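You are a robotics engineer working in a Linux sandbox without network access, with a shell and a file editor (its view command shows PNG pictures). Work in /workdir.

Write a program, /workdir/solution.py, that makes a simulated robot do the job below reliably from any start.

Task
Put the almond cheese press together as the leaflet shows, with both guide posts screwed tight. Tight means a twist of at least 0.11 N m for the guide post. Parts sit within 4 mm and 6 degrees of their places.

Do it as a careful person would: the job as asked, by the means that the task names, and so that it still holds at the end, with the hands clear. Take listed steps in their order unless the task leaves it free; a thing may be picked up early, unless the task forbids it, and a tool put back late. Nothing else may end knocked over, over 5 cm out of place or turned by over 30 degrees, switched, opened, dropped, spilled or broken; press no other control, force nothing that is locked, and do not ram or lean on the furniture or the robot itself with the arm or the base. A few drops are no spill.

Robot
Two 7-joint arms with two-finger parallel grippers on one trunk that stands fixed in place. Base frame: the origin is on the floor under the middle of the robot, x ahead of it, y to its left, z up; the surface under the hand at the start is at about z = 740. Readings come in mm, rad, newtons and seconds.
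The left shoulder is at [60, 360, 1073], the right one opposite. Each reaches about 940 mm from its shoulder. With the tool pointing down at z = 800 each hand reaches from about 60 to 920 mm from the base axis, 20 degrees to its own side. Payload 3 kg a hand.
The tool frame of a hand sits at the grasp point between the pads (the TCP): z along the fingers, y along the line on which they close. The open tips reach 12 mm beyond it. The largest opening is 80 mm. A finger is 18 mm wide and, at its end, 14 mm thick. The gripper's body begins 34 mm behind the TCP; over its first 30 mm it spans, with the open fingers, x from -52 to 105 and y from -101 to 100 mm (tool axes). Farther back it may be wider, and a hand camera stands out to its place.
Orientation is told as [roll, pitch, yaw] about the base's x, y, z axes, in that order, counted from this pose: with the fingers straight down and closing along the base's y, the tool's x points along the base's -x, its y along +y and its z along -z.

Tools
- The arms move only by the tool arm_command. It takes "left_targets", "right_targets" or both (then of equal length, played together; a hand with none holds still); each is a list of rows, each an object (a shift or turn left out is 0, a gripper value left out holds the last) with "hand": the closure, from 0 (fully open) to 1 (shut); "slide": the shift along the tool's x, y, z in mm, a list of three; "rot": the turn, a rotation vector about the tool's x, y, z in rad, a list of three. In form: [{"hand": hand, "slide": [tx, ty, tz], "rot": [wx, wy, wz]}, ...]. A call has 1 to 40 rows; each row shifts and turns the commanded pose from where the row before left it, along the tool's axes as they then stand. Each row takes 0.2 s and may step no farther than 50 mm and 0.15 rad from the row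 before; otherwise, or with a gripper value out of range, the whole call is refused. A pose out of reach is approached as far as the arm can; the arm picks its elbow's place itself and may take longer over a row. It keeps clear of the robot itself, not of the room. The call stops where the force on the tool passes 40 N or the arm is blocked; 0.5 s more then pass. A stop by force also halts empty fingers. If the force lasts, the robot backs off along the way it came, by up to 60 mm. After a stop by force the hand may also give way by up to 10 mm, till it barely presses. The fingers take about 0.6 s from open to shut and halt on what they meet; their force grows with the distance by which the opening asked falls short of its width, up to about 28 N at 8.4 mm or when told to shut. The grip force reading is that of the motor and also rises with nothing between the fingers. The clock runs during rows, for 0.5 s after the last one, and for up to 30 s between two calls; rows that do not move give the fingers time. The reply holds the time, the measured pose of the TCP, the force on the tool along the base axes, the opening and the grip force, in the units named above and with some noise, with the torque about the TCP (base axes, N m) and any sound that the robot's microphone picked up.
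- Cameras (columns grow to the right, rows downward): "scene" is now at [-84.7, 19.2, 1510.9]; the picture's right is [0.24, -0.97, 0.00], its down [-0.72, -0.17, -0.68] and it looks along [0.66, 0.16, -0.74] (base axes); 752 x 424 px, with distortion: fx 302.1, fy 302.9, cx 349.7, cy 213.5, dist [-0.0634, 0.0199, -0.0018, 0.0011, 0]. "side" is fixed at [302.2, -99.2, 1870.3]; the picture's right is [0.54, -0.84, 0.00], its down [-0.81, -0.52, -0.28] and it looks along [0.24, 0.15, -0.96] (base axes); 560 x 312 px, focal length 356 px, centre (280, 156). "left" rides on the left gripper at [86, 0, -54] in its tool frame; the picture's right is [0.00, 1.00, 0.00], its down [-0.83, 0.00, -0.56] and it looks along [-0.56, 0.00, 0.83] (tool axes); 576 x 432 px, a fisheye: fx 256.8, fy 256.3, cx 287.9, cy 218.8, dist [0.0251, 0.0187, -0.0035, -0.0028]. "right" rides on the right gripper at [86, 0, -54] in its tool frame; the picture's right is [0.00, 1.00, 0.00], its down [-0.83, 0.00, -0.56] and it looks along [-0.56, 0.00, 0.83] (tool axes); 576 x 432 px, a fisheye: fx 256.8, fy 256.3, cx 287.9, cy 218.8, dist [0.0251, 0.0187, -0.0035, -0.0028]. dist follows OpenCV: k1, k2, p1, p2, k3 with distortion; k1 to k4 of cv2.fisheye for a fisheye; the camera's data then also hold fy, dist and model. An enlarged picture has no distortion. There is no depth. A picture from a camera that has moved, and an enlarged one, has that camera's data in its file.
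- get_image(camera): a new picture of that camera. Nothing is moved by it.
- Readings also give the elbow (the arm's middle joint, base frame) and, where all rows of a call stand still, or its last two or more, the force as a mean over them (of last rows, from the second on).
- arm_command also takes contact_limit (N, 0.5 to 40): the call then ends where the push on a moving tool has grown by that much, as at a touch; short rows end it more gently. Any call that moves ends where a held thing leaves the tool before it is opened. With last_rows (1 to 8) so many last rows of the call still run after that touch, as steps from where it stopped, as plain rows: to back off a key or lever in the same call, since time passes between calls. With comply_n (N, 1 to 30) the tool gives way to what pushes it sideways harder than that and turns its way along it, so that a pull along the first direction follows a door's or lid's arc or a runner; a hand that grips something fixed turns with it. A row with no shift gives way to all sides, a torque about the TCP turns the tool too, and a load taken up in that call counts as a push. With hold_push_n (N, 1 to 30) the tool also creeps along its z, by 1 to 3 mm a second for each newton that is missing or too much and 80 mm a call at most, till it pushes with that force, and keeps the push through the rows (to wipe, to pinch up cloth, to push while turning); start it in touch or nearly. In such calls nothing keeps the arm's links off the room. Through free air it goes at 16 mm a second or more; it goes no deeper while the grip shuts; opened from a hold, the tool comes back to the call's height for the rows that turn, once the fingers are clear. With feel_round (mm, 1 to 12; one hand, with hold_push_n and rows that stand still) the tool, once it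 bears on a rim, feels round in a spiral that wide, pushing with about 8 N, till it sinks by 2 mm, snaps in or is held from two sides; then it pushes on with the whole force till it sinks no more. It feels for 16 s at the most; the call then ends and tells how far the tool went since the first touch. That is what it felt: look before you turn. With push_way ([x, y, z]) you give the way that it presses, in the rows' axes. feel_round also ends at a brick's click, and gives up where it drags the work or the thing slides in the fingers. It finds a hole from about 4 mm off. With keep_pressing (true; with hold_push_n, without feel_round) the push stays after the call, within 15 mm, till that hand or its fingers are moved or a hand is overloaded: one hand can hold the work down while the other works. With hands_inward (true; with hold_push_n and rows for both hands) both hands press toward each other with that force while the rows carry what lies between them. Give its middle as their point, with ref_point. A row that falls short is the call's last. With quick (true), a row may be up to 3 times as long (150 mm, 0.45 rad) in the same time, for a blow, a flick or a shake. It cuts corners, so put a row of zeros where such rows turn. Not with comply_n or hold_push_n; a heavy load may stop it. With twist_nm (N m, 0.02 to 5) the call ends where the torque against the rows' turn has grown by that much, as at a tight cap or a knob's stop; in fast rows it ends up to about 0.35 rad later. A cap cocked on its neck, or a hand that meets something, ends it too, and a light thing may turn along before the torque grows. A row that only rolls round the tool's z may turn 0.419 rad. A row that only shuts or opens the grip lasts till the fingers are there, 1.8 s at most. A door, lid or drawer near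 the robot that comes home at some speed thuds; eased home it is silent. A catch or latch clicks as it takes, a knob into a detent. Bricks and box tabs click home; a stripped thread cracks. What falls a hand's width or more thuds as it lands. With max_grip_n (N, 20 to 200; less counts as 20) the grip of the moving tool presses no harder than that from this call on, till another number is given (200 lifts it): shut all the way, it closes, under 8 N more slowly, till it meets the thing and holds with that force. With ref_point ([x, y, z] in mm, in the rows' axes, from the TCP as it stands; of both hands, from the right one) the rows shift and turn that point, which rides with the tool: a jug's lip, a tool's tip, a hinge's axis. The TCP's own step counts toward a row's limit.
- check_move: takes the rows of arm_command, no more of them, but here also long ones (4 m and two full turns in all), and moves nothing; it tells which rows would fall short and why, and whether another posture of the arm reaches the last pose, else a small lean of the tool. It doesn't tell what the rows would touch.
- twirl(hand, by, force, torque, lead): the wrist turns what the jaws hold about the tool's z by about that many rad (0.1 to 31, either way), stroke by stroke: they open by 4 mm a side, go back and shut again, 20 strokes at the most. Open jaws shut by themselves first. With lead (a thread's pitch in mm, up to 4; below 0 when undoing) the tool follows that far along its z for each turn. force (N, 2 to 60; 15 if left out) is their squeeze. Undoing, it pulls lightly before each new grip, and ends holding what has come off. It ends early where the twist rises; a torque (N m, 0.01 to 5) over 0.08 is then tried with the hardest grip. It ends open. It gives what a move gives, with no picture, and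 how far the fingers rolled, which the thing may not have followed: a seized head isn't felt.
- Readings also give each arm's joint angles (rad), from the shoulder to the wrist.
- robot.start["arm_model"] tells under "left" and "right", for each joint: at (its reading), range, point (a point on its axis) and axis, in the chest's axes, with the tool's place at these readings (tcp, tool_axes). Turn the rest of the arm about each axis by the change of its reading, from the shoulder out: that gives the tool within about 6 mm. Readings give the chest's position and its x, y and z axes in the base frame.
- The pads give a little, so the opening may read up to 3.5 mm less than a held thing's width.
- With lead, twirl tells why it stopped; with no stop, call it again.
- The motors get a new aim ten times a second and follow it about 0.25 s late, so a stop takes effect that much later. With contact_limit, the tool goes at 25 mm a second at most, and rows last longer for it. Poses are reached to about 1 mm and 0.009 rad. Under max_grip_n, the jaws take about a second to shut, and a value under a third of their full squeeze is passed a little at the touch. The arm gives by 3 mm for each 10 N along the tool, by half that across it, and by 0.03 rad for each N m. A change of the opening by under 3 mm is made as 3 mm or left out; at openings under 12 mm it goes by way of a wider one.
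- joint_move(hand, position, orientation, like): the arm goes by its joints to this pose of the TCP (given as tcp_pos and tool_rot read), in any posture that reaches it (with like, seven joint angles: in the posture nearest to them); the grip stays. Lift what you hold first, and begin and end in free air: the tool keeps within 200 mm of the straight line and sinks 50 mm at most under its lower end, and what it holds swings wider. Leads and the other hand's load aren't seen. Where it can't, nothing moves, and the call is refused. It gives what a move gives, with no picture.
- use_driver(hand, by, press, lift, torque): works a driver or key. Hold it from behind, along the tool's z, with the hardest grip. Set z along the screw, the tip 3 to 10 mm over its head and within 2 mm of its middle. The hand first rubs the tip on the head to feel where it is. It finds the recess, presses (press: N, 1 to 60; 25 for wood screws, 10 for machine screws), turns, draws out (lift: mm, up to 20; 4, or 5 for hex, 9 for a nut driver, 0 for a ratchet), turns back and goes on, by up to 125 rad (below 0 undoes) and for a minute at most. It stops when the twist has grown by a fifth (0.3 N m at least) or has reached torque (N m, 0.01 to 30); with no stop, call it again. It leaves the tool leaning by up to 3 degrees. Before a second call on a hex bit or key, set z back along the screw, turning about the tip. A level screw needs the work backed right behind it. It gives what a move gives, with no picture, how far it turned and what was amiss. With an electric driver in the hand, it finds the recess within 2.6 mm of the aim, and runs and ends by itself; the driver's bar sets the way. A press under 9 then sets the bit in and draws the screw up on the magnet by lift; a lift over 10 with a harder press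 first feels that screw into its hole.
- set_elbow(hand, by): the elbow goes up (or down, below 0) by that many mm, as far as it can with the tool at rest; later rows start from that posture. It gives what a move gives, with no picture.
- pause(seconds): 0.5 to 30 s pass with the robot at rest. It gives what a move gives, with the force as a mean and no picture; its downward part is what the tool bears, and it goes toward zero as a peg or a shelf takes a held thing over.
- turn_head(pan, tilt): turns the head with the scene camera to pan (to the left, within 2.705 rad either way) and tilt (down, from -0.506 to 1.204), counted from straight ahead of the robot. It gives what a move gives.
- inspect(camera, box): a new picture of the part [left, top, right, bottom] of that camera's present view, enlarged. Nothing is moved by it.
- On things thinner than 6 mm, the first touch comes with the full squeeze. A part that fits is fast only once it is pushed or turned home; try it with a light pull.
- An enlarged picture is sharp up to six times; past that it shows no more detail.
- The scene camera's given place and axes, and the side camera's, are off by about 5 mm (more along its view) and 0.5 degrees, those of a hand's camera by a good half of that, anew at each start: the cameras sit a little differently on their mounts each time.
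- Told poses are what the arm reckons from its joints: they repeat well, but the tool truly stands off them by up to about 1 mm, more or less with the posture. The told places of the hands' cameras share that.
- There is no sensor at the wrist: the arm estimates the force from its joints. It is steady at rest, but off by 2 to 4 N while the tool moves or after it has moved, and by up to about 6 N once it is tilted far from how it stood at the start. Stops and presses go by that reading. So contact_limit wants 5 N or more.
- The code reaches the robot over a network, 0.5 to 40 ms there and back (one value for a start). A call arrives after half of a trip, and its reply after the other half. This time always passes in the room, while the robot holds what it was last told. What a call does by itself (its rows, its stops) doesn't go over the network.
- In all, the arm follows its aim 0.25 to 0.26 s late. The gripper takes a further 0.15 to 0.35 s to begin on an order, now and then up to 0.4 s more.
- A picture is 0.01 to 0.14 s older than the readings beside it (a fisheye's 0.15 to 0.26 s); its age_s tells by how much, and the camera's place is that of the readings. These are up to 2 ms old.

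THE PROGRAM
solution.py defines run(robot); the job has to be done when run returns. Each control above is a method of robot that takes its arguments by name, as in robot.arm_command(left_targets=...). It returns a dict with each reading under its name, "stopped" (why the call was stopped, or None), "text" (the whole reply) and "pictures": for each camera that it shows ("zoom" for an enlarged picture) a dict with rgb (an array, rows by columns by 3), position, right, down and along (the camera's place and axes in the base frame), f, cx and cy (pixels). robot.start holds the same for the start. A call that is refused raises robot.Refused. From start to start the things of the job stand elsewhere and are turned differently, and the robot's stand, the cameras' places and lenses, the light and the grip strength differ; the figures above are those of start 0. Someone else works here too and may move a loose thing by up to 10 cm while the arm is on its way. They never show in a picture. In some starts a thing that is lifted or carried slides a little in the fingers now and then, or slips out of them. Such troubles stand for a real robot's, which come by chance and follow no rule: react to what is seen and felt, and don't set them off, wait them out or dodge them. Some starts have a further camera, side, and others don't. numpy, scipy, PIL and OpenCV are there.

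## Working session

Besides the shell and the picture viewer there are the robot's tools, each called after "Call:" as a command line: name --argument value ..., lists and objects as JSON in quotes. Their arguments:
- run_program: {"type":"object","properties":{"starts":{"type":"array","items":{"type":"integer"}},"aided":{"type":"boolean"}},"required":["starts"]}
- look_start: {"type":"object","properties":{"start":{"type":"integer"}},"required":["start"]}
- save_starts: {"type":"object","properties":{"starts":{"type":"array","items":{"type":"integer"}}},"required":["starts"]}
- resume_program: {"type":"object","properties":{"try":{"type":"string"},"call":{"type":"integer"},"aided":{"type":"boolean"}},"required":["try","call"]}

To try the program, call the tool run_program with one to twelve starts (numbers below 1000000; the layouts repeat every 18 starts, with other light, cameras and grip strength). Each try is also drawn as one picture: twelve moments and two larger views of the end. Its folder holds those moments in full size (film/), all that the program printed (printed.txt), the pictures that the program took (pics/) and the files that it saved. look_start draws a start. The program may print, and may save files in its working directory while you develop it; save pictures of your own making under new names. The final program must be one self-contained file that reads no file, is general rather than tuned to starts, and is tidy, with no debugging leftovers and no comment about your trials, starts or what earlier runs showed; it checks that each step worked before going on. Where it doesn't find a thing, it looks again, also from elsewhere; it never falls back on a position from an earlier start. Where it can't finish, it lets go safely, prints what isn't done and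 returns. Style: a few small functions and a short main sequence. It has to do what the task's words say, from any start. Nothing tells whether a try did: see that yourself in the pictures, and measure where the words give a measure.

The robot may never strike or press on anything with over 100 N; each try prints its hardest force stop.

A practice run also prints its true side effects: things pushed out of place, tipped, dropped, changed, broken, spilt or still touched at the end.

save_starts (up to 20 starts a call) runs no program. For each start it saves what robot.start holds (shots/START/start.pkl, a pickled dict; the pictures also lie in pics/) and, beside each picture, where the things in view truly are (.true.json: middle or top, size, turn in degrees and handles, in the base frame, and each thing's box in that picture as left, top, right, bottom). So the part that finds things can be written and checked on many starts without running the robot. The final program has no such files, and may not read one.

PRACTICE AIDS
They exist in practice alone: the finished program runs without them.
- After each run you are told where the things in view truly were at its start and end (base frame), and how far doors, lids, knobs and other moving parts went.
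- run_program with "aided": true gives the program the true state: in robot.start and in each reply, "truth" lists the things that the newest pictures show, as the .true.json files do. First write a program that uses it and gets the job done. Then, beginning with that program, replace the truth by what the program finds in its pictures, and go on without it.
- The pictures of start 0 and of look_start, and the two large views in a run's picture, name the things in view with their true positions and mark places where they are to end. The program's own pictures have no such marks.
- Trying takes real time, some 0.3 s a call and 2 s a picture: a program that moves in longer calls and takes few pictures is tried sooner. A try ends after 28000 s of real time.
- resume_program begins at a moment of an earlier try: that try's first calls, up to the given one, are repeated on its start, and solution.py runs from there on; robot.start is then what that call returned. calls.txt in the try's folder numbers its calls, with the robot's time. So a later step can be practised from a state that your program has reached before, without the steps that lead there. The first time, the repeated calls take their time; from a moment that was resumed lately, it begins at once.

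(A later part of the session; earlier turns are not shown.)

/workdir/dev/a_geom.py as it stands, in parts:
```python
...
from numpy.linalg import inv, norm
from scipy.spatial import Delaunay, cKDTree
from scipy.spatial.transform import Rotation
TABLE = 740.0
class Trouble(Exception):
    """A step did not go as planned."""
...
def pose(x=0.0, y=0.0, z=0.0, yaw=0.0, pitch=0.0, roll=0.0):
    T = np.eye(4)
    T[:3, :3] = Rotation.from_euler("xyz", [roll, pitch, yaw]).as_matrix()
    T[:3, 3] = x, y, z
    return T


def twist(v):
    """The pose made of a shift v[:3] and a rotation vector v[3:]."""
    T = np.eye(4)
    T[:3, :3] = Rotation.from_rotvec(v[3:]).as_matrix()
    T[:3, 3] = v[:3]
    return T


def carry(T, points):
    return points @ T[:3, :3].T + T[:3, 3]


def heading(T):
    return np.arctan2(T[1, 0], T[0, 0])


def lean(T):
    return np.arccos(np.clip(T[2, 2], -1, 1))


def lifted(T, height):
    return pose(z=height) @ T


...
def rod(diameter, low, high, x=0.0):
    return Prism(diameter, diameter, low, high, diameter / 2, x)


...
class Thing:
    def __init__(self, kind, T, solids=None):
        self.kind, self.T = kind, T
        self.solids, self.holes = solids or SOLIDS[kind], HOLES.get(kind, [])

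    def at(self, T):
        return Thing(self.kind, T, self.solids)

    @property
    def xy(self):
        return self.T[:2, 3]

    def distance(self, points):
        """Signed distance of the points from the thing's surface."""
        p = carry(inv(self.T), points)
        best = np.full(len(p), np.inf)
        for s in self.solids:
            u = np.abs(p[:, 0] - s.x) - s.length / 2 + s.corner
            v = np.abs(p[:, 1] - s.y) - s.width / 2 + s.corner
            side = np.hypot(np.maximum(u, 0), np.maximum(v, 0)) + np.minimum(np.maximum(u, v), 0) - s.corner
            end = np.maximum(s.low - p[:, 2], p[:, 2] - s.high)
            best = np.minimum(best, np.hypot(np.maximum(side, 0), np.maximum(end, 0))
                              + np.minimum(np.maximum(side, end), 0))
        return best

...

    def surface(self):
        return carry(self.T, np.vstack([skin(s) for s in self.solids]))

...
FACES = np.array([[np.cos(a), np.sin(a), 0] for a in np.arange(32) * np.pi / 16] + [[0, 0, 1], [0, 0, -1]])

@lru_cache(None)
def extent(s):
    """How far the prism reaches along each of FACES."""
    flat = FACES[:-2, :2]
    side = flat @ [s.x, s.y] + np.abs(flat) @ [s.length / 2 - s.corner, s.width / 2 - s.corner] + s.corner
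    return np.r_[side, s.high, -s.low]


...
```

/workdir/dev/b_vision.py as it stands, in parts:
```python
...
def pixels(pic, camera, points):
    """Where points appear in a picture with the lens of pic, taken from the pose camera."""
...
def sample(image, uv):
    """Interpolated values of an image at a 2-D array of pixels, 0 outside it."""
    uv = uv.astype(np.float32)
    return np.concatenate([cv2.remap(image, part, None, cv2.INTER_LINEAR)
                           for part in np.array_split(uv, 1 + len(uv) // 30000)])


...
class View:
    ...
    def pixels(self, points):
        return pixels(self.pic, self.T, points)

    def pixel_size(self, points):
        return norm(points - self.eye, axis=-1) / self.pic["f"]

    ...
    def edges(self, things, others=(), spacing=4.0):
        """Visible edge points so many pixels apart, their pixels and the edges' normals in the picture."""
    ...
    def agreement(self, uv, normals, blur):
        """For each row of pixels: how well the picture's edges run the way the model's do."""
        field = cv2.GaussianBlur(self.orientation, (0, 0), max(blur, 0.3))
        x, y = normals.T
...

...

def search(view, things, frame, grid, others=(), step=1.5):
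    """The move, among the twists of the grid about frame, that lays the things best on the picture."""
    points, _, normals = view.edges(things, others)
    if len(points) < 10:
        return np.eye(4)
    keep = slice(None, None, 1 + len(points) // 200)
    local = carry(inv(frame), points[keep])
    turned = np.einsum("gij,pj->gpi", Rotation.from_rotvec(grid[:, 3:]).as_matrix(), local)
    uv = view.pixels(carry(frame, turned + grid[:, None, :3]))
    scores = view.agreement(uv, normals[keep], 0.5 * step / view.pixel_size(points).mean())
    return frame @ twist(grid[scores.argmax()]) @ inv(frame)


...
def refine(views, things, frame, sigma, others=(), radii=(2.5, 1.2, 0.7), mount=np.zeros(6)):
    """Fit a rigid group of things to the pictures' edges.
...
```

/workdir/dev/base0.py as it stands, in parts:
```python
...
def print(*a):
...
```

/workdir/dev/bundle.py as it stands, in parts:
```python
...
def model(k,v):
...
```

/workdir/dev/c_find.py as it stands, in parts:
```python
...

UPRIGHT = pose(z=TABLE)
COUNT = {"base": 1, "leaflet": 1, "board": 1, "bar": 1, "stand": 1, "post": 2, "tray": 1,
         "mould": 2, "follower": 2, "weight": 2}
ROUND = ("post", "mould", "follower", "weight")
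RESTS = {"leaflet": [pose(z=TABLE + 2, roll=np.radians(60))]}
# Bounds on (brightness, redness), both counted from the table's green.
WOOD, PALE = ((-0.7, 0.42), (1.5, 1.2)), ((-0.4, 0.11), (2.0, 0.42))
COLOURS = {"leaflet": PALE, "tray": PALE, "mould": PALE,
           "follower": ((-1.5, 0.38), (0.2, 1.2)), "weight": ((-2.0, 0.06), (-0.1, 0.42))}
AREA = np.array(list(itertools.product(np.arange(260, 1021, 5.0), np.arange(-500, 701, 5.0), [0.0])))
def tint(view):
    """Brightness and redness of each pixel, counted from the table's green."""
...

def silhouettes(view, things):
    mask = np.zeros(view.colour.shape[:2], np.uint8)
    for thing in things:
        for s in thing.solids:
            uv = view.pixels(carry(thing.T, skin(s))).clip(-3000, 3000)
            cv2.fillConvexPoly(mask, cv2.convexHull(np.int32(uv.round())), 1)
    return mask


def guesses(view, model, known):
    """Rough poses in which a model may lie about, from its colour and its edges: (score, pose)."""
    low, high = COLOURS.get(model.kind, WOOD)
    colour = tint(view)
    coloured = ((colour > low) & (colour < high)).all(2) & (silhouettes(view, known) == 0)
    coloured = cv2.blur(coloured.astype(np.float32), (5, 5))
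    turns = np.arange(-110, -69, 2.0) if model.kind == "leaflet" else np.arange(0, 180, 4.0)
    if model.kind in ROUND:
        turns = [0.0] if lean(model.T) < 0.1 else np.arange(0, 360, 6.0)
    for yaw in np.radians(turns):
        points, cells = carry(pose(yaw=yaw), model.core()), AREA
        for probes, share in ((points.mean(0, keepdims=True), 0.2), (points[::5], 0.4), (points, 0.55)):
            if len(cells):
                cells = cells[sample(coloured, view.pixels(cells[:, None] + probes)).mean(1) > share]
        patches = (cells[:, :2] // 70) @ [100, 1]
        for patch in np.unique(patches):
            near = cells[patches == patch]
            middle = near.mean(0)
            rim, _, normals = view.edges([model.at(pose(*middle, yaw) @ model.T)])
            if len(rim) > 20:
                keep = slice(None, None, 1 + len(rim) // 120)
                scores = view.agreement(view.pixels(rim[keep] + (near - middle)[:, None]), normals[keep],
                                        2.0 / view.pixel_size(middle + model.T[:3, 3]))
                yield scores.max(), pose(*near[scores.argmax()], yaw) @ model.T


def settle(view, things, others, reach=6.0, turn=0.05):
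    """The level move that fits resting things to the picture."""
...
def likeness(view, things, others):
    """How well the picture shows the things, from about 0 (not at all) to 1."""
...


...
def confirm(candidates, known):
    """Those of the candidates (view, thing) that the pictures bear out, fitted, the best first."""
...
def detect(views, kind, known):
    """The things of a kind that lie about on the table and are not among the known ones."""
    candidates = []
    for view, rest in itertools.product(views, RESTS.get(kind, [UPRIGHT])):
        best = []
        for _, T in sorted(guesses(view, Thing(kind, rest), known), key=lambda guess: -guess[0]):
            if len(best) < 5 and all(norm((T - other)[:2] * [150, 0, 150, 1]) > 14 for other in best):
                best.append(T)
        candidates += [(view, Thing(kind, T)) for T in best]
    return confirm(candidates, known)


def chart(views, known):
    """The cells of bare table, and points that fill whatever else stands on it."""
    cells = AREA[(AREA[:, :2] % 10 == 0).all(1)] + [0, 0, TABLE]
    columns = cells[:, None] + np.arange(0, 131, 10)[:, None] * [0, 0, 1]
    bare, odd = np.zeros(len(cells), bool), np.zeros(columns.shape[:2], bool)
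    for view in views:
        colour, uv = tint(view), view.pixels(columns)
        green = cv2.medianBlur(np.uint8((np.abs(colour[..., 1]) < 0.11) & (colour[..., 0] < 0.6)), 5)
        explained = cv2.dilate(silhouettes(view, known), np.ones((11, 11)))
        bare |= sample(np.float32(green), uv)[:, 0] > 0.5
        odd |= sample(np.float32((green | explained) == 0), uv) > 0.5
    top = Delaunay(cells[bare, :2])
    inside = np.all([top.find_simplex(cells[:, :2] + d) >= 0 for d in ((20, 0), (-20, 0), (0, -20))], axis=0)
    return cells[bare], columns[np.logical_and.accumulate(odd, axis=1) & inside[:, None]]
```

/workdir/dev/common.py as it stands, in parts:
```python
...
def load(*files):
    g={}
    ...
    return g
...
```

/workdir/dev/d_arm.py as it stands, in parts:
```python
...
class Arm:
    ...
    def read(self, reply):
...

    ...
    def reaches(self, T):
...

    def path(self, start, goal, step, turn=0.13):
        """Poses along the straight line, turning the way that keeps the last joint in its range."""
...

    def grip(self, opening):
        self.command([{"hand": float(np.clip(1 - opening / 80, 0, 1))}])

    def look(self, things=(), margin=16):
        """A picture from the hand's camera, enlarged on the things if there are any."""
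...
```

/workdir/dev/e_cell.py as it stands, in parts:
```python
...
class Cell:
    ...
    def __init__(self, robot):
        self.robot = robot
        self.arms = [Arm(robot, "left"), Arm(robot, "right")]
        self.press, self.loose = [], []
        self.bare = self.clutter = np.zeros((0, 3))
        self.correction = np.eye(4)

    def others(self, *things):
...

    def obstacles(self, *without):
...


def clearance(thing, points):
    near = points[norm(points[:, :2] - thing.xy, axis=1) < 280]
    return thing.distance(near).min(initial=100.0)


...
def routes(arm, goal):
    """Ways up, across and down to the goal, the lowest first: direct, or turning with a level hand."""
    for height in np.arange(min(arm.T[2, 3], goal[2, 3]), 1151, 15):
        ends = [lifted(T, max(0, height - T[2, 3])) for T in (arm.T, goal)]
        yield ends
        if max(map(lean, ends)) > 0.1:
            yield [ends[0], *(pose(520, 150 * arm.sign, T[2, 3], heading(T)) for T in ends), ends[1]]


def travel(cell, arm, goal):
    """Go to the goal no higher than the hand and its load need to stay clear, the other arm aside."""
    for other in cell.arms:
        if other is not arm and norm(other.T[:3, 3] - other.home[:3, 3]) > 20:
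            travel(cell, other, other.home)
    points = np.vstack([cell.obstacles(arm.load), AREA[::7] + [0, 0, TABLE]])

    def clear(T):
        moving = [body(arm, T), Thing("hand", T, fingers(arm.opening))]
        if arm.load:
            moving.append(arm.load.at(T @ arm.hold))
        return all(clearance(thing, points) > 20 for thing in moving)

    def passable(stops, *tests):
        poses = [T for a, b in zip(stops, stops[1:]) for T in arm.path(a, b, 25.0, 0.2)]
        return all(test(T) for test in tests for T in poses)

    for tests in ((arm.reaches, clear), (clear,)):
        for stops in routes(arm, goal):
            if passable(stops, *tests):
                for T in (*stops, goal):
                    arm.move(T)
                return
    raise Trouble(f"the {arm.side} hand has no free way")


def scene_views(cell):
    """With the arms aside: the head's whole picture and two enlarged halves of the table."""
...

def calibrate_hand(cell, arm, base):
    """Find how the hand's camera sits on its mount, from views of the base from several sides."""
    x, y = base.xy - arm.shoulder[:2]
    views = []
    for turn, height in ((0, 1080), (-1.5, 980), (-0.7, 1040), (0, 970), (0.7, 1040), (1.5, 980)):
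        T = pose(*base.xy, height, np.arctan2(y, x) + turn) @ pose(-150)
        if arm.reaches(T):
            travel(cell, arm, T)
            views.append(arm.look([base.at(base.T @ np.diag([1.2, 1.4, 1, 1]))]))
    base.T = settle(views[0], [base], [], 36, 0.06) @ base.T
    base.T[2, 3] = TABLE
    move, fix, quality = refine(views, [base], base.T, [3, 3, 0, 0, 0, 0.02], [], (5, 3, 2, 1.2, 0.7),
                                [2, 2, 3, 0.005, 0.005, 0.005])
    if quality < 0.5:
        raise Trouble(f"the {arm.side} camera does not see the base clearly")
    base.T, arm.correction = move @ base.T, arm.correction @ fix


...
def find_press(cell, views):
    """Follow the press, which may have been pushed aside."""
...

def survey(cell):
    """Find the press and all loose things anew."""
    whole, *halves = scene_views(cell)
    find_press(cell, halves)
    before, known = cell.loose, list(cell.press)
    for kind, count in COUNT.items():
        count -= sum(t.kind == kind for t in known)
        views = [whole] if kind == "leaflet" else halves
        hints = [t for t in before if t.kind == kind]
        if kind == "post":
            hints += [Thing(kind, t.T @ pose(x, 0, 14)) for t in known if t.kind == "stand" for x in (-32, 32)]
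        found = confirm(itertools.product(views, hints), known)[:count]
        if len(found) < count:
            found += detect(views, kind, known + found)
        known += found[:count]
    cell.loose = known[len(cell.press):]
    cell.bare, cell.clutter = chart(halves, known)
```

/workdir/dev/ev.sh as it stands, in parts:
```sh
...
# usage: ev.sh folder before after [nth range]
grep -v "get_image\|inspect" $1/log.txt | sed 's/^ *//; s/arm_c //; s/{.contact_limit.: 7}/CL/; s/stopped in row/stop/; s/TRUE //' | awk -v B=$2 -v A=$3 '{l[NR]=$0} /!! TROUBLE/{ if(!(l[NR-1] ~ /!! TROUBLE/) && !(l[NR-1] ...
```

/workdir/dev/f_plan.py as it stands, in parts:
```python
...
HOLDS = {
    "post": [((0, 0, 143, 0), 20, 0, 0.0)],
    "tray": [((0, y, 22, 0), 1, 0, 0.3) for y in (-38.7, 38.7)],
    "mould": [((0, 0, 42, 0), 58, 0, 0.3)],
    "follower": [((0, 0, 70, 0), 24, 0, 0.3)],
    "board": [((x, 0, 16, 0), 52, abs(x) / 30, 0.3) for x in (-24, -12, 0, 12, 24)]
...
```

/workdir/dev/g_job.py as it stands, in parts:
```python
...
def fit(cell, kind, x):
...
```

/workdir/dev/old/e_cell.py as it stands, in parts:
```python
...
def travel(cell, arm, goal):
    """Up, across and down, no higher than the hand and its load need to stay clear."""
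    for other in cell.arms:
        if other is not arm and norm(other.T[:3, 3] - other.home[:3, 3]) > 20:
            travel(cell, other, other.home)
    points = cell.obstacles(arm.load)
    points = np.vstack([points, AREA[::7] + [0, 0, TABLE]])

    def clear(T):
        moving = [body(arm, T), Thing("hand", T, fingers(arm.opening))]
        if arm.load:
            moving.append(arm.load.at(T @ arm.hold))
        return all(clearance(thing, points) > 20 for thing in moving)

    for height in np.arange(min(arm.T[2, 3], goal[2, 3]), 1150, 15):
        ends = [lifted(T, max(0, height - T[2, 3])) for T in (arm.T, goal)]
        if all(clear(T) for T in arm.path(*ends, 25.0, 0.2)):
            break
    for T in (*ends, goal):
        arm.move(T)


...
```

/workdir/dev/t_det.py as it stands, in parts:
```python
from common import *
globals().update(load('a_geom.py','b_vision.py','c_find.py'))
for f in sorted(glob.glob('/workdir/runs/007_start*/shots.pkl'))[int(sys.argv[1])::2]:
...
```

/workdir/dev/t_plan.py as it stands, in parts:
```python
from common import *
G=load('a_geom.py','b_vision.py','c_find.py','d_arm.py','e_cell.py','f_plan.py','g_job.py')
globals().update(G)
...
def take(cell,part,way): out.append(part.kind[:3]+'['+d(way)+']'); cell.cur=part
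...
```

```bash
cd /workdir/dev; mkdir -p old2; cp ?_*.py old2/; python3 - <<'E'
import re
def sub(f, a, b, n=1):
    s=open(f).read(); assert s.count(a)>=1, (f,a); open(f,'w').write(s.replace(a,b) if n==0 else s.replace(a,b,n))

# geometry
sub('a_geom.py','''    def surface(self):
''','''    def bottom(self):
        """The height of the thing's lowest point."""
        return self.T[2, 3] - max(reach(s, -self.T[2, :3]) for s in self.solids)

    def surface(self):
''')
sub('a_geom.py','''@lru_cache(None)
def extent(s):
    """How far the prism reaches along each of FACES."""
    flat = FACES[:-2, :2]
    side = flat @ [s.x, s.y] + np.abs(flat) @ [s.length / 2 - s.corner, s.width / 2 - s.corner] + s.corner
    return np.r_[side, s.high, -s.low]
''','''def reach(s, way):
    """How far a prism reaches along a direction."""
    x, y, z = way
    return (x * s.x + y * s.y + max(z * s.low, z * s.high) + s.corner * np.hypot(x, y)
            + abs(x) * (s.length / 2 - s.corner) + abs(y) * (s.width / 2 - s.corner))


@lru_cache(None)
def extent(s):
    return np.array([reach(s, way) for way in FACES])
''')
sub('a_geom.py','''    def distance(self, points):''','''    @property
    def middle(self):
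        return carry(self.T, np.array([0, 0, max(s.high for s in self.solids) / 2]))

    def distance(self, points):''')

# vision: search over several views
sub('b_vision.py','''def search(view, things, frame, grid, others=(), step=1.5):
    """The move, among the twists of the grid about frame, that lays the things best on the picture."""
    points, _, normals = view.edges(things, others)
    if len(points) < 10:
        return np.eye(4)
    keep = slice(None, None, 1 + len(points) // 200)
    local = carry(inv(frame), points[keep])
    turned = np.einsum("gij,pj->gpi", Rotation.from_rotvec(grid[:, 3:]).as_matrix(), local)
    uv = view.pixels(carry(frame, turned + grid[:, None, :3]))
    scores = view.agreement(uv, normals[keep], 0.5 * step / view.pixel_size(points).mean())
    return frame @ twist(grid[scores.argmax()]) @ inv(frame)
''','''def search(views, things, frame, grid, others=(), step=1.5):
    """The move, among the twists of the grid about frame, that lays the things best on the pictures."""
    turns, scores = Rotation.from_rotvec(grid[:, 3:]).as_matrix(), -1e-9 * norm(grid, axis=1)
    for view in views:
        points, _, normals = view.edges(things, others)
        if len(points) >= 10:
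            keep = slice(None, None, 1 + len(points) * len(views) // 200)
            moved = carry(inv(frame), points[keep]) @ turns.transpose(0, 2, 1) + grid[:, None, :3]
            blur = 0.5 * step / view.pixel_size(points).mean()
            scores += view.agreement(view.pixels(carry(frame, moved)), normals[keep], blur)
    return frame @ twist(grid[scores.argmax()]) @ inv(frame)
''')
sub('c_find.py','search(view, ','search([view], ',0)
sub('g_job.py','search(view, ','search([view], ',0)
E
grep -n "reach" c_find.py | head; python3 -c "
import json
t=json.load(open('/workdir/shots/0/pics/000_scene.true.json'))
for x in t['things']: print(x)
" | cut -c1-330; ls ../runs/011_start8/pics | tail -5; grep -n "bar" ../runs/011_start8/log.txt | tail -3 | cut -c1-250
```

```text
59:def settle(view, things, others, reach=6.0, turn=0.05):
62:    step = max(1.5, reach / 20)
64:    grid = grid_of((reach, step), (reach, step), 0, 0, 0, turning and (turn, min(turn, step / 100)))
83:def follow(view, things, others, reach, turn=0.05):
85:    move = settle(view, things, others, reach, turn)
{'name': 'press base', 'centre': [638.0, 63.0, 759.0], 'size': [244.0, 112.0, 39.0], 'yaw': -77.0, 'tilt': 0, 'foot_top_z': [740.0, 779.0], 'box': [351, 194, 424, 222]}
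{'name': 'drip tray', 'centre': [465.0, 455.0, 752.0], 'size': [153.0, 79.0, 24.0], 'yaw': -114.0, 'tilt': 0, 'foot_top_z': [740.0, 764.0], 'box': [237, 206, 284, 245]}
{'name': 'cheese mould', 'centre': [604.0, -254.0, 767.0], 'size': [58.0, 58.0, 55.0], 'yaw': -11.0, 'tilt': 0, 'foot_top_z': [740.0, 795.0], 'box': [470, 216, 494, 240]}
{'name': 'follower', 'centre': [527.0, -140.0, 777.0], 'size': [49.0, 49.0, 75.0], 'yaw': 106.0, 'tilt': 0, 'foot_top_z': [740.0, 815.0], 'box': [436, 228, 453, 252]}
{'name': 'iron weight', 'centre': [752.0, -123.0, 755.0], 'size': [54.0, 54.0, 31.0], 'yaw': -111.0, 'tilt': 0, 'foot_top_z': [740.0, 771.0], 'box': [433, 185, 450, 202]}
{'name': 'cheese mould', 'centre': [738.0, -231.0, 767.0], 'size': [58.0, 58.0, 55.0], 'yaw': 41.0, 'tilt': 0, 'foot_top_z': [740.0, 795.0], 'box': [463, 187, 484, 210]}
{'name': 'follower', 'centre': [457.0, -13.0, 777.0], 'size': [49.0, 49.0, 75.0], 'yaw': -167.0, 'tilt': 0, 'foot_top_z': [740.0, 815.0], 'box': [393, 239, 409, 263]}
{'name': 'iron weight', 'centre': [863.0, -240.0, 755.0], 'size': [54.0, 54.0, 31.0], 'yaw': 145.0, 'tilt': 0, 'foot_top_z': [740.0, 771.0], 'box': [466, 178, 481, 187]}
{'name': 'pressing board', 'centre': [771.0, 67.0, 761.0], 'size': [240.0, 52.0, 42.0], 'yaw': -88.0, 'tilt': 0, 'foot_top_z': [740.0, 782.0], 'box': [358, 173, 423, 194]}
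{'name': 'tie bar', 'centre': [454.0, 147.0, 748.0], 'size': [232.0, 30.0, 16.0], 'yaw': -109.0, 'tilt': 0, 'foot_top_z': [740.0, 756.0], 'box': [317, 226, 385, 267]}
{'name': 'guide post', 'centre': [626.0, 397.0, 838.0], 'size': [20.0, 20.0, 169.0], 'yaw': -89.0, 'tilt': 0, 'foot_top_z': [754.0, 923.0], 'box': [284, 155, 297, 196]}
{'name': 'guide post', 'centre': [626.0, 333.0, 838.0], 'size': [20.0, 20.0, 169.0], 'yaw': -89.0, 'tilt': 0, 'foot_top_z': [754.0, 923.0], 'box': [303, 158, 313, 199]}
{'name': 'peg block', 'centre': [626.0, 365.0, 754.0], 'size': [120.0, 60.0, 28.0], 'yaw': -89.0, 'tilt': 0, 'foot_top_z': [740.0, 768.0], 'box': [284, 188, 320, 206]}
{'name': 'carrying knob', 'centre': [633.0, 530.0, 792.0], 'size': [28.0, 28.0, 103.0], 'yaw': -90.0, 'tilt': 0, 'foot_top_z': [740.0, 843.0], 'box': [252, 167, 265, 192]}
{'name': 'yellow stick lid', 'centre': [593.0, 630.0, 804.0], 'size': [30.0, 54.0, 104.0], 'yaw': 0.0, 'tilt': 0, 'foot_top_z': [752.0, 856.0], 'box': [220, 167, 235, 190]}
{'name': 'teal stick lid', 'centre': [551.0, 630.0, 804.0], 'size': [30.0, 54.0, 104.0], 'yaw': 0.0, 'tilt': 0, 'foot_top_z': [752.0, 856.0], 'box': [212, 175, 229, 190]}
662_left.png
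664_zoom.json
664_zoom.png
669_left.json
669_left.png
1014:      !! TROUBLE the bar is not where it was
1015:    !! TROUBLE the bar is not where it was
1016:  !! TROUBLE the bar is not where it was
```

```bash
cd /workdir; for s in 2 3 4 5 6 7 8 9; do grep -A14 "> take tray" runs/011_start$s/log.txt >/dev/null; awk '/> take +tray/{f=1} f&&/> check_hold/{print prev; f=0} {prev=$0}' runs/011_start$s/log.txt | sed 's/  */ /g' | cut -c1-150; done; echo; for s in 2 3 4 6 9; do grep "^ *hold\|= bring_down" runs/011_start$s/log.txt | sed 's/  */ /g; s/TRUE.*err/err/' | awk '/hold/{printf "%s %s %s %s p%s| ", substr($2,1,3),$3,$4,$5,$8} /bring/{printf "BD %.1f\n",$3}' ; echo; done | cut -c1-170
```

```text
 #187 t458 arm_c l 4 [574.5, 333.9, 791.6] [0.004, 0.007, -1.557] F [-1.5, -2.0, -3.9] w 2.9 29.6 
 #224 t507 arm_c l 4 [560.2, 263.8, 791.9] [0.0, 0.002, -0.183] F [-0.3, 1.0, -0.6] w 2.9 26.2 
 #187 t482 arm_c l 4 [438.4, 437.9, 791.9] [-0.009, 0.002, -1.126] F [-1.1, -0.2, -2.2] w 2.8 37.7 
 #219 t529 arm_c l 4 [525.3, 324.5, 791.3] [-0.005, 0.005, -1.314] F [0.8, -0.6, -1.4] w 2.8 33.3 
 #267 t544 arm_c r 4 [440.2, 114.9, 792.4] [-0.004, -0.004, 1.601] F [0.4, -0.5, -3.1] w 2.8 20.3 
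 #186 t471 arm_c l 4 [562.2, 211.3, 792.0] [0.002, 0.007, -0.157] F [0.1, 2.3, -3.8] w 2.8 41.9 
 #196 t473 arm_c l 4 [530.0, 325.3, 791.2] [-0.004, -0.005, 0.541] F [0.0, 0.2, -1.0] w 2.9 27.7 
 #210 t516 arm_c l 4 [592.3, 430.2, 791.8] [-0.003, -0.002, -1.475] F [-0.7, 1.0, -1.4] w 2.8 43.2 

boa [0.01 -0.66 0.10 p0.0003| boa [0.16 0.41 -0.33 p0.0236| BD 0.9
pos [0.20 -0.01 -0.13 p-0.0009| pos [0.48 -0.14 -0.40 p-0.0017| BD -0.1
pos [-0.63 -0.17 0.57 p-0.0006| pos [-0.94 0.30 0.55 p-0.0010| BD 0.6
tra [0.87 -0.36 0.31 p-0.0010| tra [1.10 -0.42 0.49 p-0.0017| BD 0.2
mou [-0.41 0.35 1.03 p0.0001| mou [-0.26 -0.02 0.91 p0.0001| BD 0.8
mou [-1.07 -0.45 2.68 p-0.0173| mou [-0.74 -0.48 3.02 p-0.0173| BD 2.9
mou [-0.78 -0.48 2.79 p-0.0173| BD 2.4
fol [0.58 0.58 0.86 p-0.0001| fol [0.19 0.02 0.86 p-0.0001| BD 0.6
fol [-0.11 -0.32 0.70 p0.0006| fol [-0.61 -0.41 0.78 p0.0011| BD 0.6
boa [0.54 0.15 -0.47 p0.0023| boa [0.64 0.64 -0.56 p0.0027| BD -0.4
wei [0.60 -0.61 0.25 p0.0019| wei [-0.06 -0.46 0.08 p0.0036| BD -0.0
wei [-0.55 -0.72 0.58 p0.0007| wei [-0.79 -0.36 0.66 p0.0013| BD 0.2
bar [1.19 -0.15 0.61 p-0.0038| bar [0.97 0.43 0.59 p-0.0037| BD 4.0
bar [1.05 0.43 0.67 p-0.0027| BD -0.5

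boa [0.32 -0.14 -0.12 p0.0006| boa [-0.09 -0.11 -0.33 p0.0011| BD -0.2
bar [0.01 1.00 -0.33 p-0.0001| bar [0.21 1.05 -0.63 p0.0000| BD -0.4
pos [0.26 0.32 -0.10 p-0.0092| pos [0.19 0.77 -0.01 p-0.0096| BD -0.1
pos [0.05 0.26 -0.44 p-0.0004| pos [-0.32 0.57 -0.42 p-0.0004| BD -0.2
tra [0.57 0.46 -0.10 p0.0000| tra [1.04 -0.40 0.24 p-0.0005| BD -0.4
mou [-0.36 0.40 0.31 p0.0001| mou [-0.54 1.22 0.27 p0.0005| BD 0.3
mou [0.46 0.72 0.30 p-0.0008| mou [0.07 0.71 0.47 p-0.0015| BD 0.9
fol [0.23 0.36 0.49 p0.0005| fol [0.03 0.57 0.47 p0.0008| BD 0.2
fol [-0.03 0.26 1.18 p0.0008| fol [0.50 0.73 0.63 p0.0141| BD -0.0
boa [0.32 1.05 0.20 p0.0004| boa [0.38 0.98 0.10 p0.0010| BD -0.4
wei [-0.21 0.71 -0.18 p-0.0002| wei [-0.18 -0.43 -0.31 p-0.0002| BD 0.3
wei [0.74 0.12 0.35 p-0.0005| wei [1.05 1.16 0.49 p-0.0012| BD 0.6
bar [0.83 0.79 0.03 p-0.0005| bar [0.81 1.05 -0.33 p-0.0005| BD -1.4

boa [-0.55 0.19 -0.66 p0.0006| boa [-0.23 -0.29 -1.52 p0.0011| BD -1.2
pos [-0.25 -0.04 -0.36 p-0.0007| pos [-0.49 0.11 -0.63 p-0.0009| BD -0.3
pos [0.56 0.48 0.03 p-0.0007| pos [-0.04 0.23 0.05 p-0.0009| BD 0.1
tra [1.15 -0.50 1.02 p-0.0000| tra [1.05 -0.94 1.17 p-0.0004| BD 1.1
mou [-0.79 -1.20 -0.09 p0.0001| mou [-0.90 0.09 -0.16 p-0.0001| BD 0.2
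mou [-0.63 -0.28 0.64 p-0.0008| mou [-0.29 0.63 0.56 p-0.0004| BD 0.0
fol [-0.51 -0.23 0.10 p-0.0001| fol [-0.77 0.24 -0.13 p-0.0000| BD -0.2
fol [0.56 1.15 -0.30 p-0.0005| fol [0.71 1.20 -0.32 p-0.0008| BD -0.3
boa [-0.28 0.06 -0.74 p-0.0006| boa [-0.61 -0.46 -0.85 p-0.0010| BD -1.0
wei [-0.26 0.29 0.44 p-0.0000| wei [-0.98 -0.37 0.21 p0.0002| BD 0.8
wei [-1.30 0.81 -0.07 p0.0001| wei [-1.35 0.95 -0.10 p-0.0002| BD -0.1
bar [0.76 0.36 -0.57 p-0.0012| bar [0.28 -0.49 -0.43 p-0.0024| BD -1.4

boa [-0.34 -0.57 0.47 p0.0004| boa [-0.15 -0.49 -0.06 p0.0011| BD -0.7
bar [0.29 -1.05 -0.85 p-0.0005| bar [-1.01 -0.34 -1.08 p-0.0001| BD -0.9
pos [0.47 -0.86 -0.61 p-0.0009| pos [0.43 -0.60 -0.56 p-0.0014| BD -0.2
pos [0.04 -0.60 0.31 p-0.0005| pos [0.45 -0.70 -0.05 p-0.0015| BD -0.3
pos [1.19 -0.22 -0.15 p-0.0008| pos [1.37 -0.76 -0.11 p-0.0017| BD -0.1
tra [-0.59 0.69 0.39 p-0.0004| tra [-0.30 1.06 0.48 p-0.0000| BD 0.6
mou [-0.73 -0.28 0.54 p-0.0017| mou [-0.50 -0.20 0.48 p-0.0024| BD 0.8
mou [-0.64 0.14 0.97 p-0.0005| mou [-1.43 -0.14 2.46 p-0.0214| BD 3.0
mou [-1.70 -0.05 2.30 p-0.0220| BD 2.7
mou [-1.54 -0.05 2.32 p-0.0224| BD 3.0
mou [-1.25 -0.07 2.22 p-0.0229| BD 2.7
mou [-1.08 0.28 2.76 p-0.0294| mou [-1.04 -0.13 3.05 p-0.0294| BD 3.5
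mou [-1.35 -0.25 2.51 p-0.0294| BD 3.0
mou [-1.00 -0.23 2.56 p-0.0297| BD 2.9
mou [-1.06 0.29 2.25 p-0.0294| BD 3.0
mou [-0.56 -0.16 0.58 p-0.0005| mou [-0.47 0.19 0.74 p-0.0009| BD 1.0
fol [-0.16 0.06 -0.07 p0.0002| fol [-0.51 -0.19 0.00 p0.0006| BD 0.1
fol [0.42 0.02 0.53 p0.0003| fol [0.25 0.25 0.66 p0.0009| BD 0.7
boa [0.08 -0.72 -0.83 p0.0002| boa [0.25 -0.91 -0.76 p0.0010| BD -1.1
wei [0.42 -0.14 0.89 p0.0007| wei [0.38 0.34 0.73 p0.0009| BD 0.4
wei [-0.08 -0.37 0.93 p0.0001| wei [-0.04 0.28 0.71 p0.0003| BD 0.7
bar [-0.27 -0.55 0.12 p0.0001| bar [0.92 -1.19 0.46 p-0.0005| BD -1.4

boa [0.74 0.10 -0.13 p0.0006| bar [0.50 -0.63 -0.69 p-0.0004| bar [0.59 -0.64 -0.84 p-0.0004| BD -0.4
pos [-0.93 -0.52 -0.23 p-0.0004| pos [-0.85 -0.30 -0.19 p-0.0012| BD 0.6
pos [1.02 0.33 -0.85 p-0.0009| pos [1.16 -0.44 -0.90 p-0.0016| BD -0.4
tra [-0.09 -0.86 -0.17 p-0.0000| tra [0.04 -1.25 0.13 p-0.0002| BD -0.1
mou [0.60 -0.60 0.62 p-0.0005| mou [-0.57 -0.20 0.33 p-0.0004| BD 0.3
mou [-0.10 0.48 0.61 p-0.0006| mou [0.34 0.71 0.37 p-0.0013| BD -0.1
fol [-0.02 -0.32 0.13 p-0.0001| fol [-0.29 -0.37 -0.01 p-0.0000| BD 0.2
fol [0.13 0.06 -0.38 p-0.0005| fol [0.65 0.48 -0.61 p-0.0011| BD -0.2
boa [0.47 -0.53 -0.45 p-0.0002| boa [0.55 -0.66 -0.40 p-0.0004| BD -0.5
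wei [-1.02 -0.34 -0.15 p-0.0011| wei [0.09 1.40 0.21 p0.0005| wei [1.72 0.18 0.08 p-0.0037| BD -0.4
wei [0.34 0.34 0.46 p0.0000| wei [0.41 0.46 0.02 p-0.0004| BD -0.2
bar [0.44 -0.45 -0.46 p-0.0011| bar [0.65 -0.44 -0.37 p-0.0012| BD -1.2
```

```bash
cd /workdir/dev; python3 - <<'E'
def sub(f, a, b, n=1):
    s=open(f).read(); assert s.count(a)>=1, (f,a); open(f,'w').write(s.replace(a,b) if n==0 else s.replace(a,b,n))
sub('a_geom.py','max(reach(s,','max(breadth(s,'); sub('a_geom.py','def reach(s, way)','def breadth(s, way)'); sub('a_geom.py','[reach(s, way)','[breadth(s, way)')

# ---- finding
sub('c_find.py','''def silhouettes(view, things):''','''def colouring(view, kind):
    low, high = COLOURS.get(kind, WOOD)
    colour = tint(view)
    return ((colour > low) & (colour < high)).all(2)


def silhouettes(view, things):''')
sub('c_find.py','''    low, high = COLOURS.get(model.kind, WOOD)
    colour = tint(view)
    coloured = ((colour > low) & (colour < high)).all(2) & (silhouettes(view, known) == 0)
    coloured = cv2.blur(coloured.astype(np.float32), (5, 5))
    turns = np.arange(-110, -69, 2.0) if model.kind == "leaflet" else np.arange(0, 180, 4.0)
    if model.kind in ROUND:
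        turns = [0.0] if lean(model.T) < 0.1 else np.arange(0, 360, 6.0)
    for yaw in np.radians(turns):
''','''    coloured = cv2.blur(np.float32(colouring(view, model.kind) & (silhouettes(view, known) == 0)), (5, 5))
    turns = range(-110, -69, 2) if model.kind == "leaflet" else [0] if model.kind in ROUND else range(0, 180, 4)
    for yaw in np.radians(turns):
''')
sub('c_find.py','''UPRIGHT = pose(z=TABLE)
''','')
sub('c_find.py','''RESTS = {"leaflet": [pose(z=TABLE + 2, roll=np.radians(60))]}
''','')
sub('c_find.py','''    """The things of a kind that lie about on the table and are not among the known ones."""
    candidates = []
    for view, rest in itertools.product(views, RESTS.get(kind, [UPRIGHT])):
''','''    """The things of a kind that stand on the table and are not among the known ones."""
    rest = pose(z=TABLE + 2, roll=np.radians(60)) if kind == "leaflet" else pose(z=TABLE)
    candidates = []
    for view in views:
''')
sub('c_find.py','''def chart(views, known):''','''def attitudes(kind):
    """The ways in which a fallen part may be turned: (roll, pitch, yaw) in degrees."""
    yaws = np.arange(0, 360, 5)
    if kind in ROUND:
        return np.array(list(itertools.product([0], np.arange(0, 181, 7.5), yaws)))
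    return np.array(list(itertools.product(np.arange(0, 181, 22.5), np.arange(-45, 46, 7.5), yaws)))


def sketches(views, kind, place, known):
    """Rough poses, of all sorts, in which a part would fill the unexplained patches of its colour."""
    cells = np.stack(np.mgrid[-240:241:5, -240:241:5, -20:241:5], -1) + np.r_[place, TABLE]
    filled = np.zeros(cells.shape[:3], np.float32)
    for view in views:
        coloured = colouring(view, kind)
        evidence = np.where(silhouettes(view, known), 0.3 * coloured, 2.0 * coloured - 1)
        filled += sample(np.float32(evidence), view.pixels(cells.reshape(-1, cells.shape[2], 3))).reshape(filled.shape)
    filled[cells[..., 2] <= TABLE] = -len(views)
    starts = np.argsort(uniform_filter(filled, 3), axis=None)[-1000:]
    core = Thing(kind, np.eye(4)).core()
    middle, strides, best = core.mean(0), np.array(filled.strides) // filled.itemsize, {}
    for angles in attitudes(kind):
        T = pose(0, 0, 0, *np.radians(angles[::-1])) @ pose(*-middle)
        scores = filled.take(starts[:, None] + np.int32(np.round(carry(T, core) / 5)) @ strides, mode="wrap").mean(1)
        score = scores.max() + 0.1 * (angles[:2] % 90 == 0).all()
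        sort = tuple(np.round(2 * T[:3, 2]))
        if sort not in best or score > best[sort][0]:
            best[sort] = score, pose(*cells.reshape(-1, 3)[starts[scores.argmax()]]) @ T
    return [Thing(kind, T) for _, T in sorted(best.values(), key=lambda fit: -fit[0])[:40]]


def polish(views, thing, others, step):
    """A thing fitted to the pictures in all six degrees of freedom, from some steps off: (likeness, thing)."""
    squares = (carry(inv(thing.T), thing.core() - thing.middle + thing.T[:3, 3])) ** 2
    levers = np.sqrt(squares.sum(1, keepdims=True) - squares).mean(0)
    scatter = np.random.default_rng(0).normal(size=(1500, 6)) * np.r_[1, 1, 1, 1 / levers]
    for size in (step, step / 2):
        frame = pose(*thing.middle - thing.T[:3, 3]) @ thing.T
        thing = thing.at(search(views, [thing], frame, size * scatter, others, size) @ thing.T)
    sigma = 2 * step * np.r_[1, 1, 1, 1 / levers]
    thing = thing.at(refine(views, [thing], frame, sigma, others, (step, step / 2))[0] @ thing.T)
    return np.mean([likeness(view, [thing], others) for view in views]), thing


def righted(thing):
    """The thing with its frame as upright as its symmetry allows, and level or on the table if it nearly is."""
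    T = thing.T
    if thing.kind in ("weight", "bar") and T[2, 2] < 0:
        T = T @ pose(z=thing.solids[0].high, roll=np.pi)
    if thing.kind in ROUND:
        T = pose(*T[:3, 3], np.arctan2(T[1, 2], T[0, 2]), lean(T))
    if lean(T) < 0.06:
        T = pose(*T[:3, 3], heading(T))
    gap = thing.at(T).bottom() - TABLE
    return thing.at(lifted(T, -gap) if gap < 3 else T)


def locate(views, kind, place, known, clues):
    """The part that lies near a place in whatever pose, even on other things, or None."""
    known = [t for t in known if t.distance(np.r_[place, TABLE][None]) < 350]
    things = sketches(views, kind, place, known) + clues
    for step, keep in ((5, 10), (3, 3), (1.5, 1)):
        fits = sorted((polish(views, thing, known, step) for thing in things), key=lambda fit: -fit[0])
        things = [thing for _, thing in fits[:keep]]
    return righted(things[0]) if fits[0][0] > 0.35 else None


def chart(views, known):''')
sub('a_geom.py','from scipy.spatial import D','from scipy.ndimage import uniform_filter\nfrom scipy.spatial import D')

# ---- arm
sub('d_arm.py','''    def grip(self, opening):''','''    def holds(self):
        return self.load is not None and self.opening > self.way.grasp.width / 2

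    def grip(self, opening):''')

# ---- cell
sub('e_cell.py','self.press, self.loose = [], []','self.press, self.loose, self.clues = [], [], []')
sub('e_cell.py','''

def clearance(thing, points):''','''
    def lose(self, part, *poses):
        """Forget where a part is, and keep as clues where it was and may be."""
        self.loose.remove(part)
        self.clues += [part.at(T) for T in (part.T, *poses)]


def clearance(thing, points):
    """How far a thing is from the points and from the table."""''')
sub('e_cell.py','min(initial=100.0)','min(initial=thing.bottom() - TABLE)')
sub('e_cell.py','''    points = np.vstack([cell.obstacles(arm.load), AREA[::7] + [0, 0, TABLE]])
''','''    points = cell.obstacles(arm.load)
''')
sub('e_cell.py','''the lowest first: direct, or turning with a level hand."""''','''the lowest first: direct, bowed, or turning with a level hand."""''')
sub('e_cell.py','''        yield ends
''','''        yield ends
        x, y = (goal - arm.T)[:2, 3]
        for bow in (-130, 130) * bool(arm.load):
            middle = np.array_split(arm.path(*ends, 25.0), 2)[1][0]
            yield [ends[0], pose(*bow * np.array([-y, x]) / (norm([x, y]) + 1)) @ middle, ends[1]]
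''')
s=open('e_cell.py').read()
a=s.index('def calibrate_hand'); b=s.index('    base.T = settle(views[0]')
s=s[:a]+'''def look_round(cell, arm, thing):
    """Pictures of a thing from several sides and heights, as far as the hand reaches."""
    x, y = thing.xy - arm.shoulder[:2]
    views = []
    for turn, height in ((0, 1080), (-1.5, 990), (-0.7, 1040), (0, 990), (0.7, 1040), (1.5, 990)):
        for back in range(0, 241, 30):
            T = pose(*thing.xy, height, np.arctan2(y, x)) @ pose(-back, yaw=turn) @ pose(-150)
            if arm.reaches(T):
                travel(cell, arm, T)
                views.append(arm.look([thing]))
                break
    if not views:
        raise Trouble(f"the {arm.side} camera cannot get near")
    return views


def calibrate_hand(cell, arm, base):
    """Find how the hand's camera sits on its mount, from views of the base."""
    views = look_round(cell, arm, base.at(base.T @ np.diag([1.2, 1.4, 1, 1])))
'''+s[b:]
a=s.index('def survey')
s=s[:a]+'''def hunt(cell, kind):
    """Look from close by for a part that may lie in any way, first where it was last."""
    clues = [t for t in cell.clues if t.kind == kind]
    last = (clues + cell.press)[0].xy
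    places = [np.array(p) for p in itertools.product((450, 750), (-280, -20, 240, 500))]
    for place in [last] + sorted(places, key=lambda p: norm(p - last)):
        arm = min(cell.arms, key=lambda a: norm(a.shoulder[:2] - place))
        views = look_round(cell, arm, Thing("area", pose(*place, TABLE), [rod(380, 0, 60)]))
        part = locate(views, kind, place, cell.others(), clues)
        if part:
            return part
    raise Trouble(f"a {kind} is nowhere to be seen")


def survey(cell):
    """Find the press and all loose things anew: with the head, and what that misses with the hands."""
    whole, *halves = scene_views(cell)
    find_press(cell, halves)
    known = list(cell.press)
    for kind, count in COUNT.items():
        count -= sum(t.kind == kind for t in known)
        views = [whole] if kind == "leaflet" else halves
        hints = [t for t in cell.loose if t.kind == kind]
        if kind == "post":
            hints += [Thing(kind, t.T @ pose(x, 0, 14)) for t in known if t.kind == "stand" for x in (-32, 32)]
        found = confirm(itertools.product(views, hints), known)
        if len(found) < count and not any(t.kind == kind for t in cell.clues):
            found += detect(views, kind, known + found)
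        known += found[:count]
    cell.loose = known[len(cell.press):]
    cell.bare, cell.clutter = chart(halves, known)
    for kind in HOLDS:
        while sum(t.kind == kind for t in cell.others()) < COUNT[kind]:
            cell.loose.append(hunt(cell, kind))
            cell.bare, cell.clutter = chart(halves, cell.others())
    cell.clues = []


'''
open('e_cell.py','w').write(s)
E
```

```text
(no output)
```

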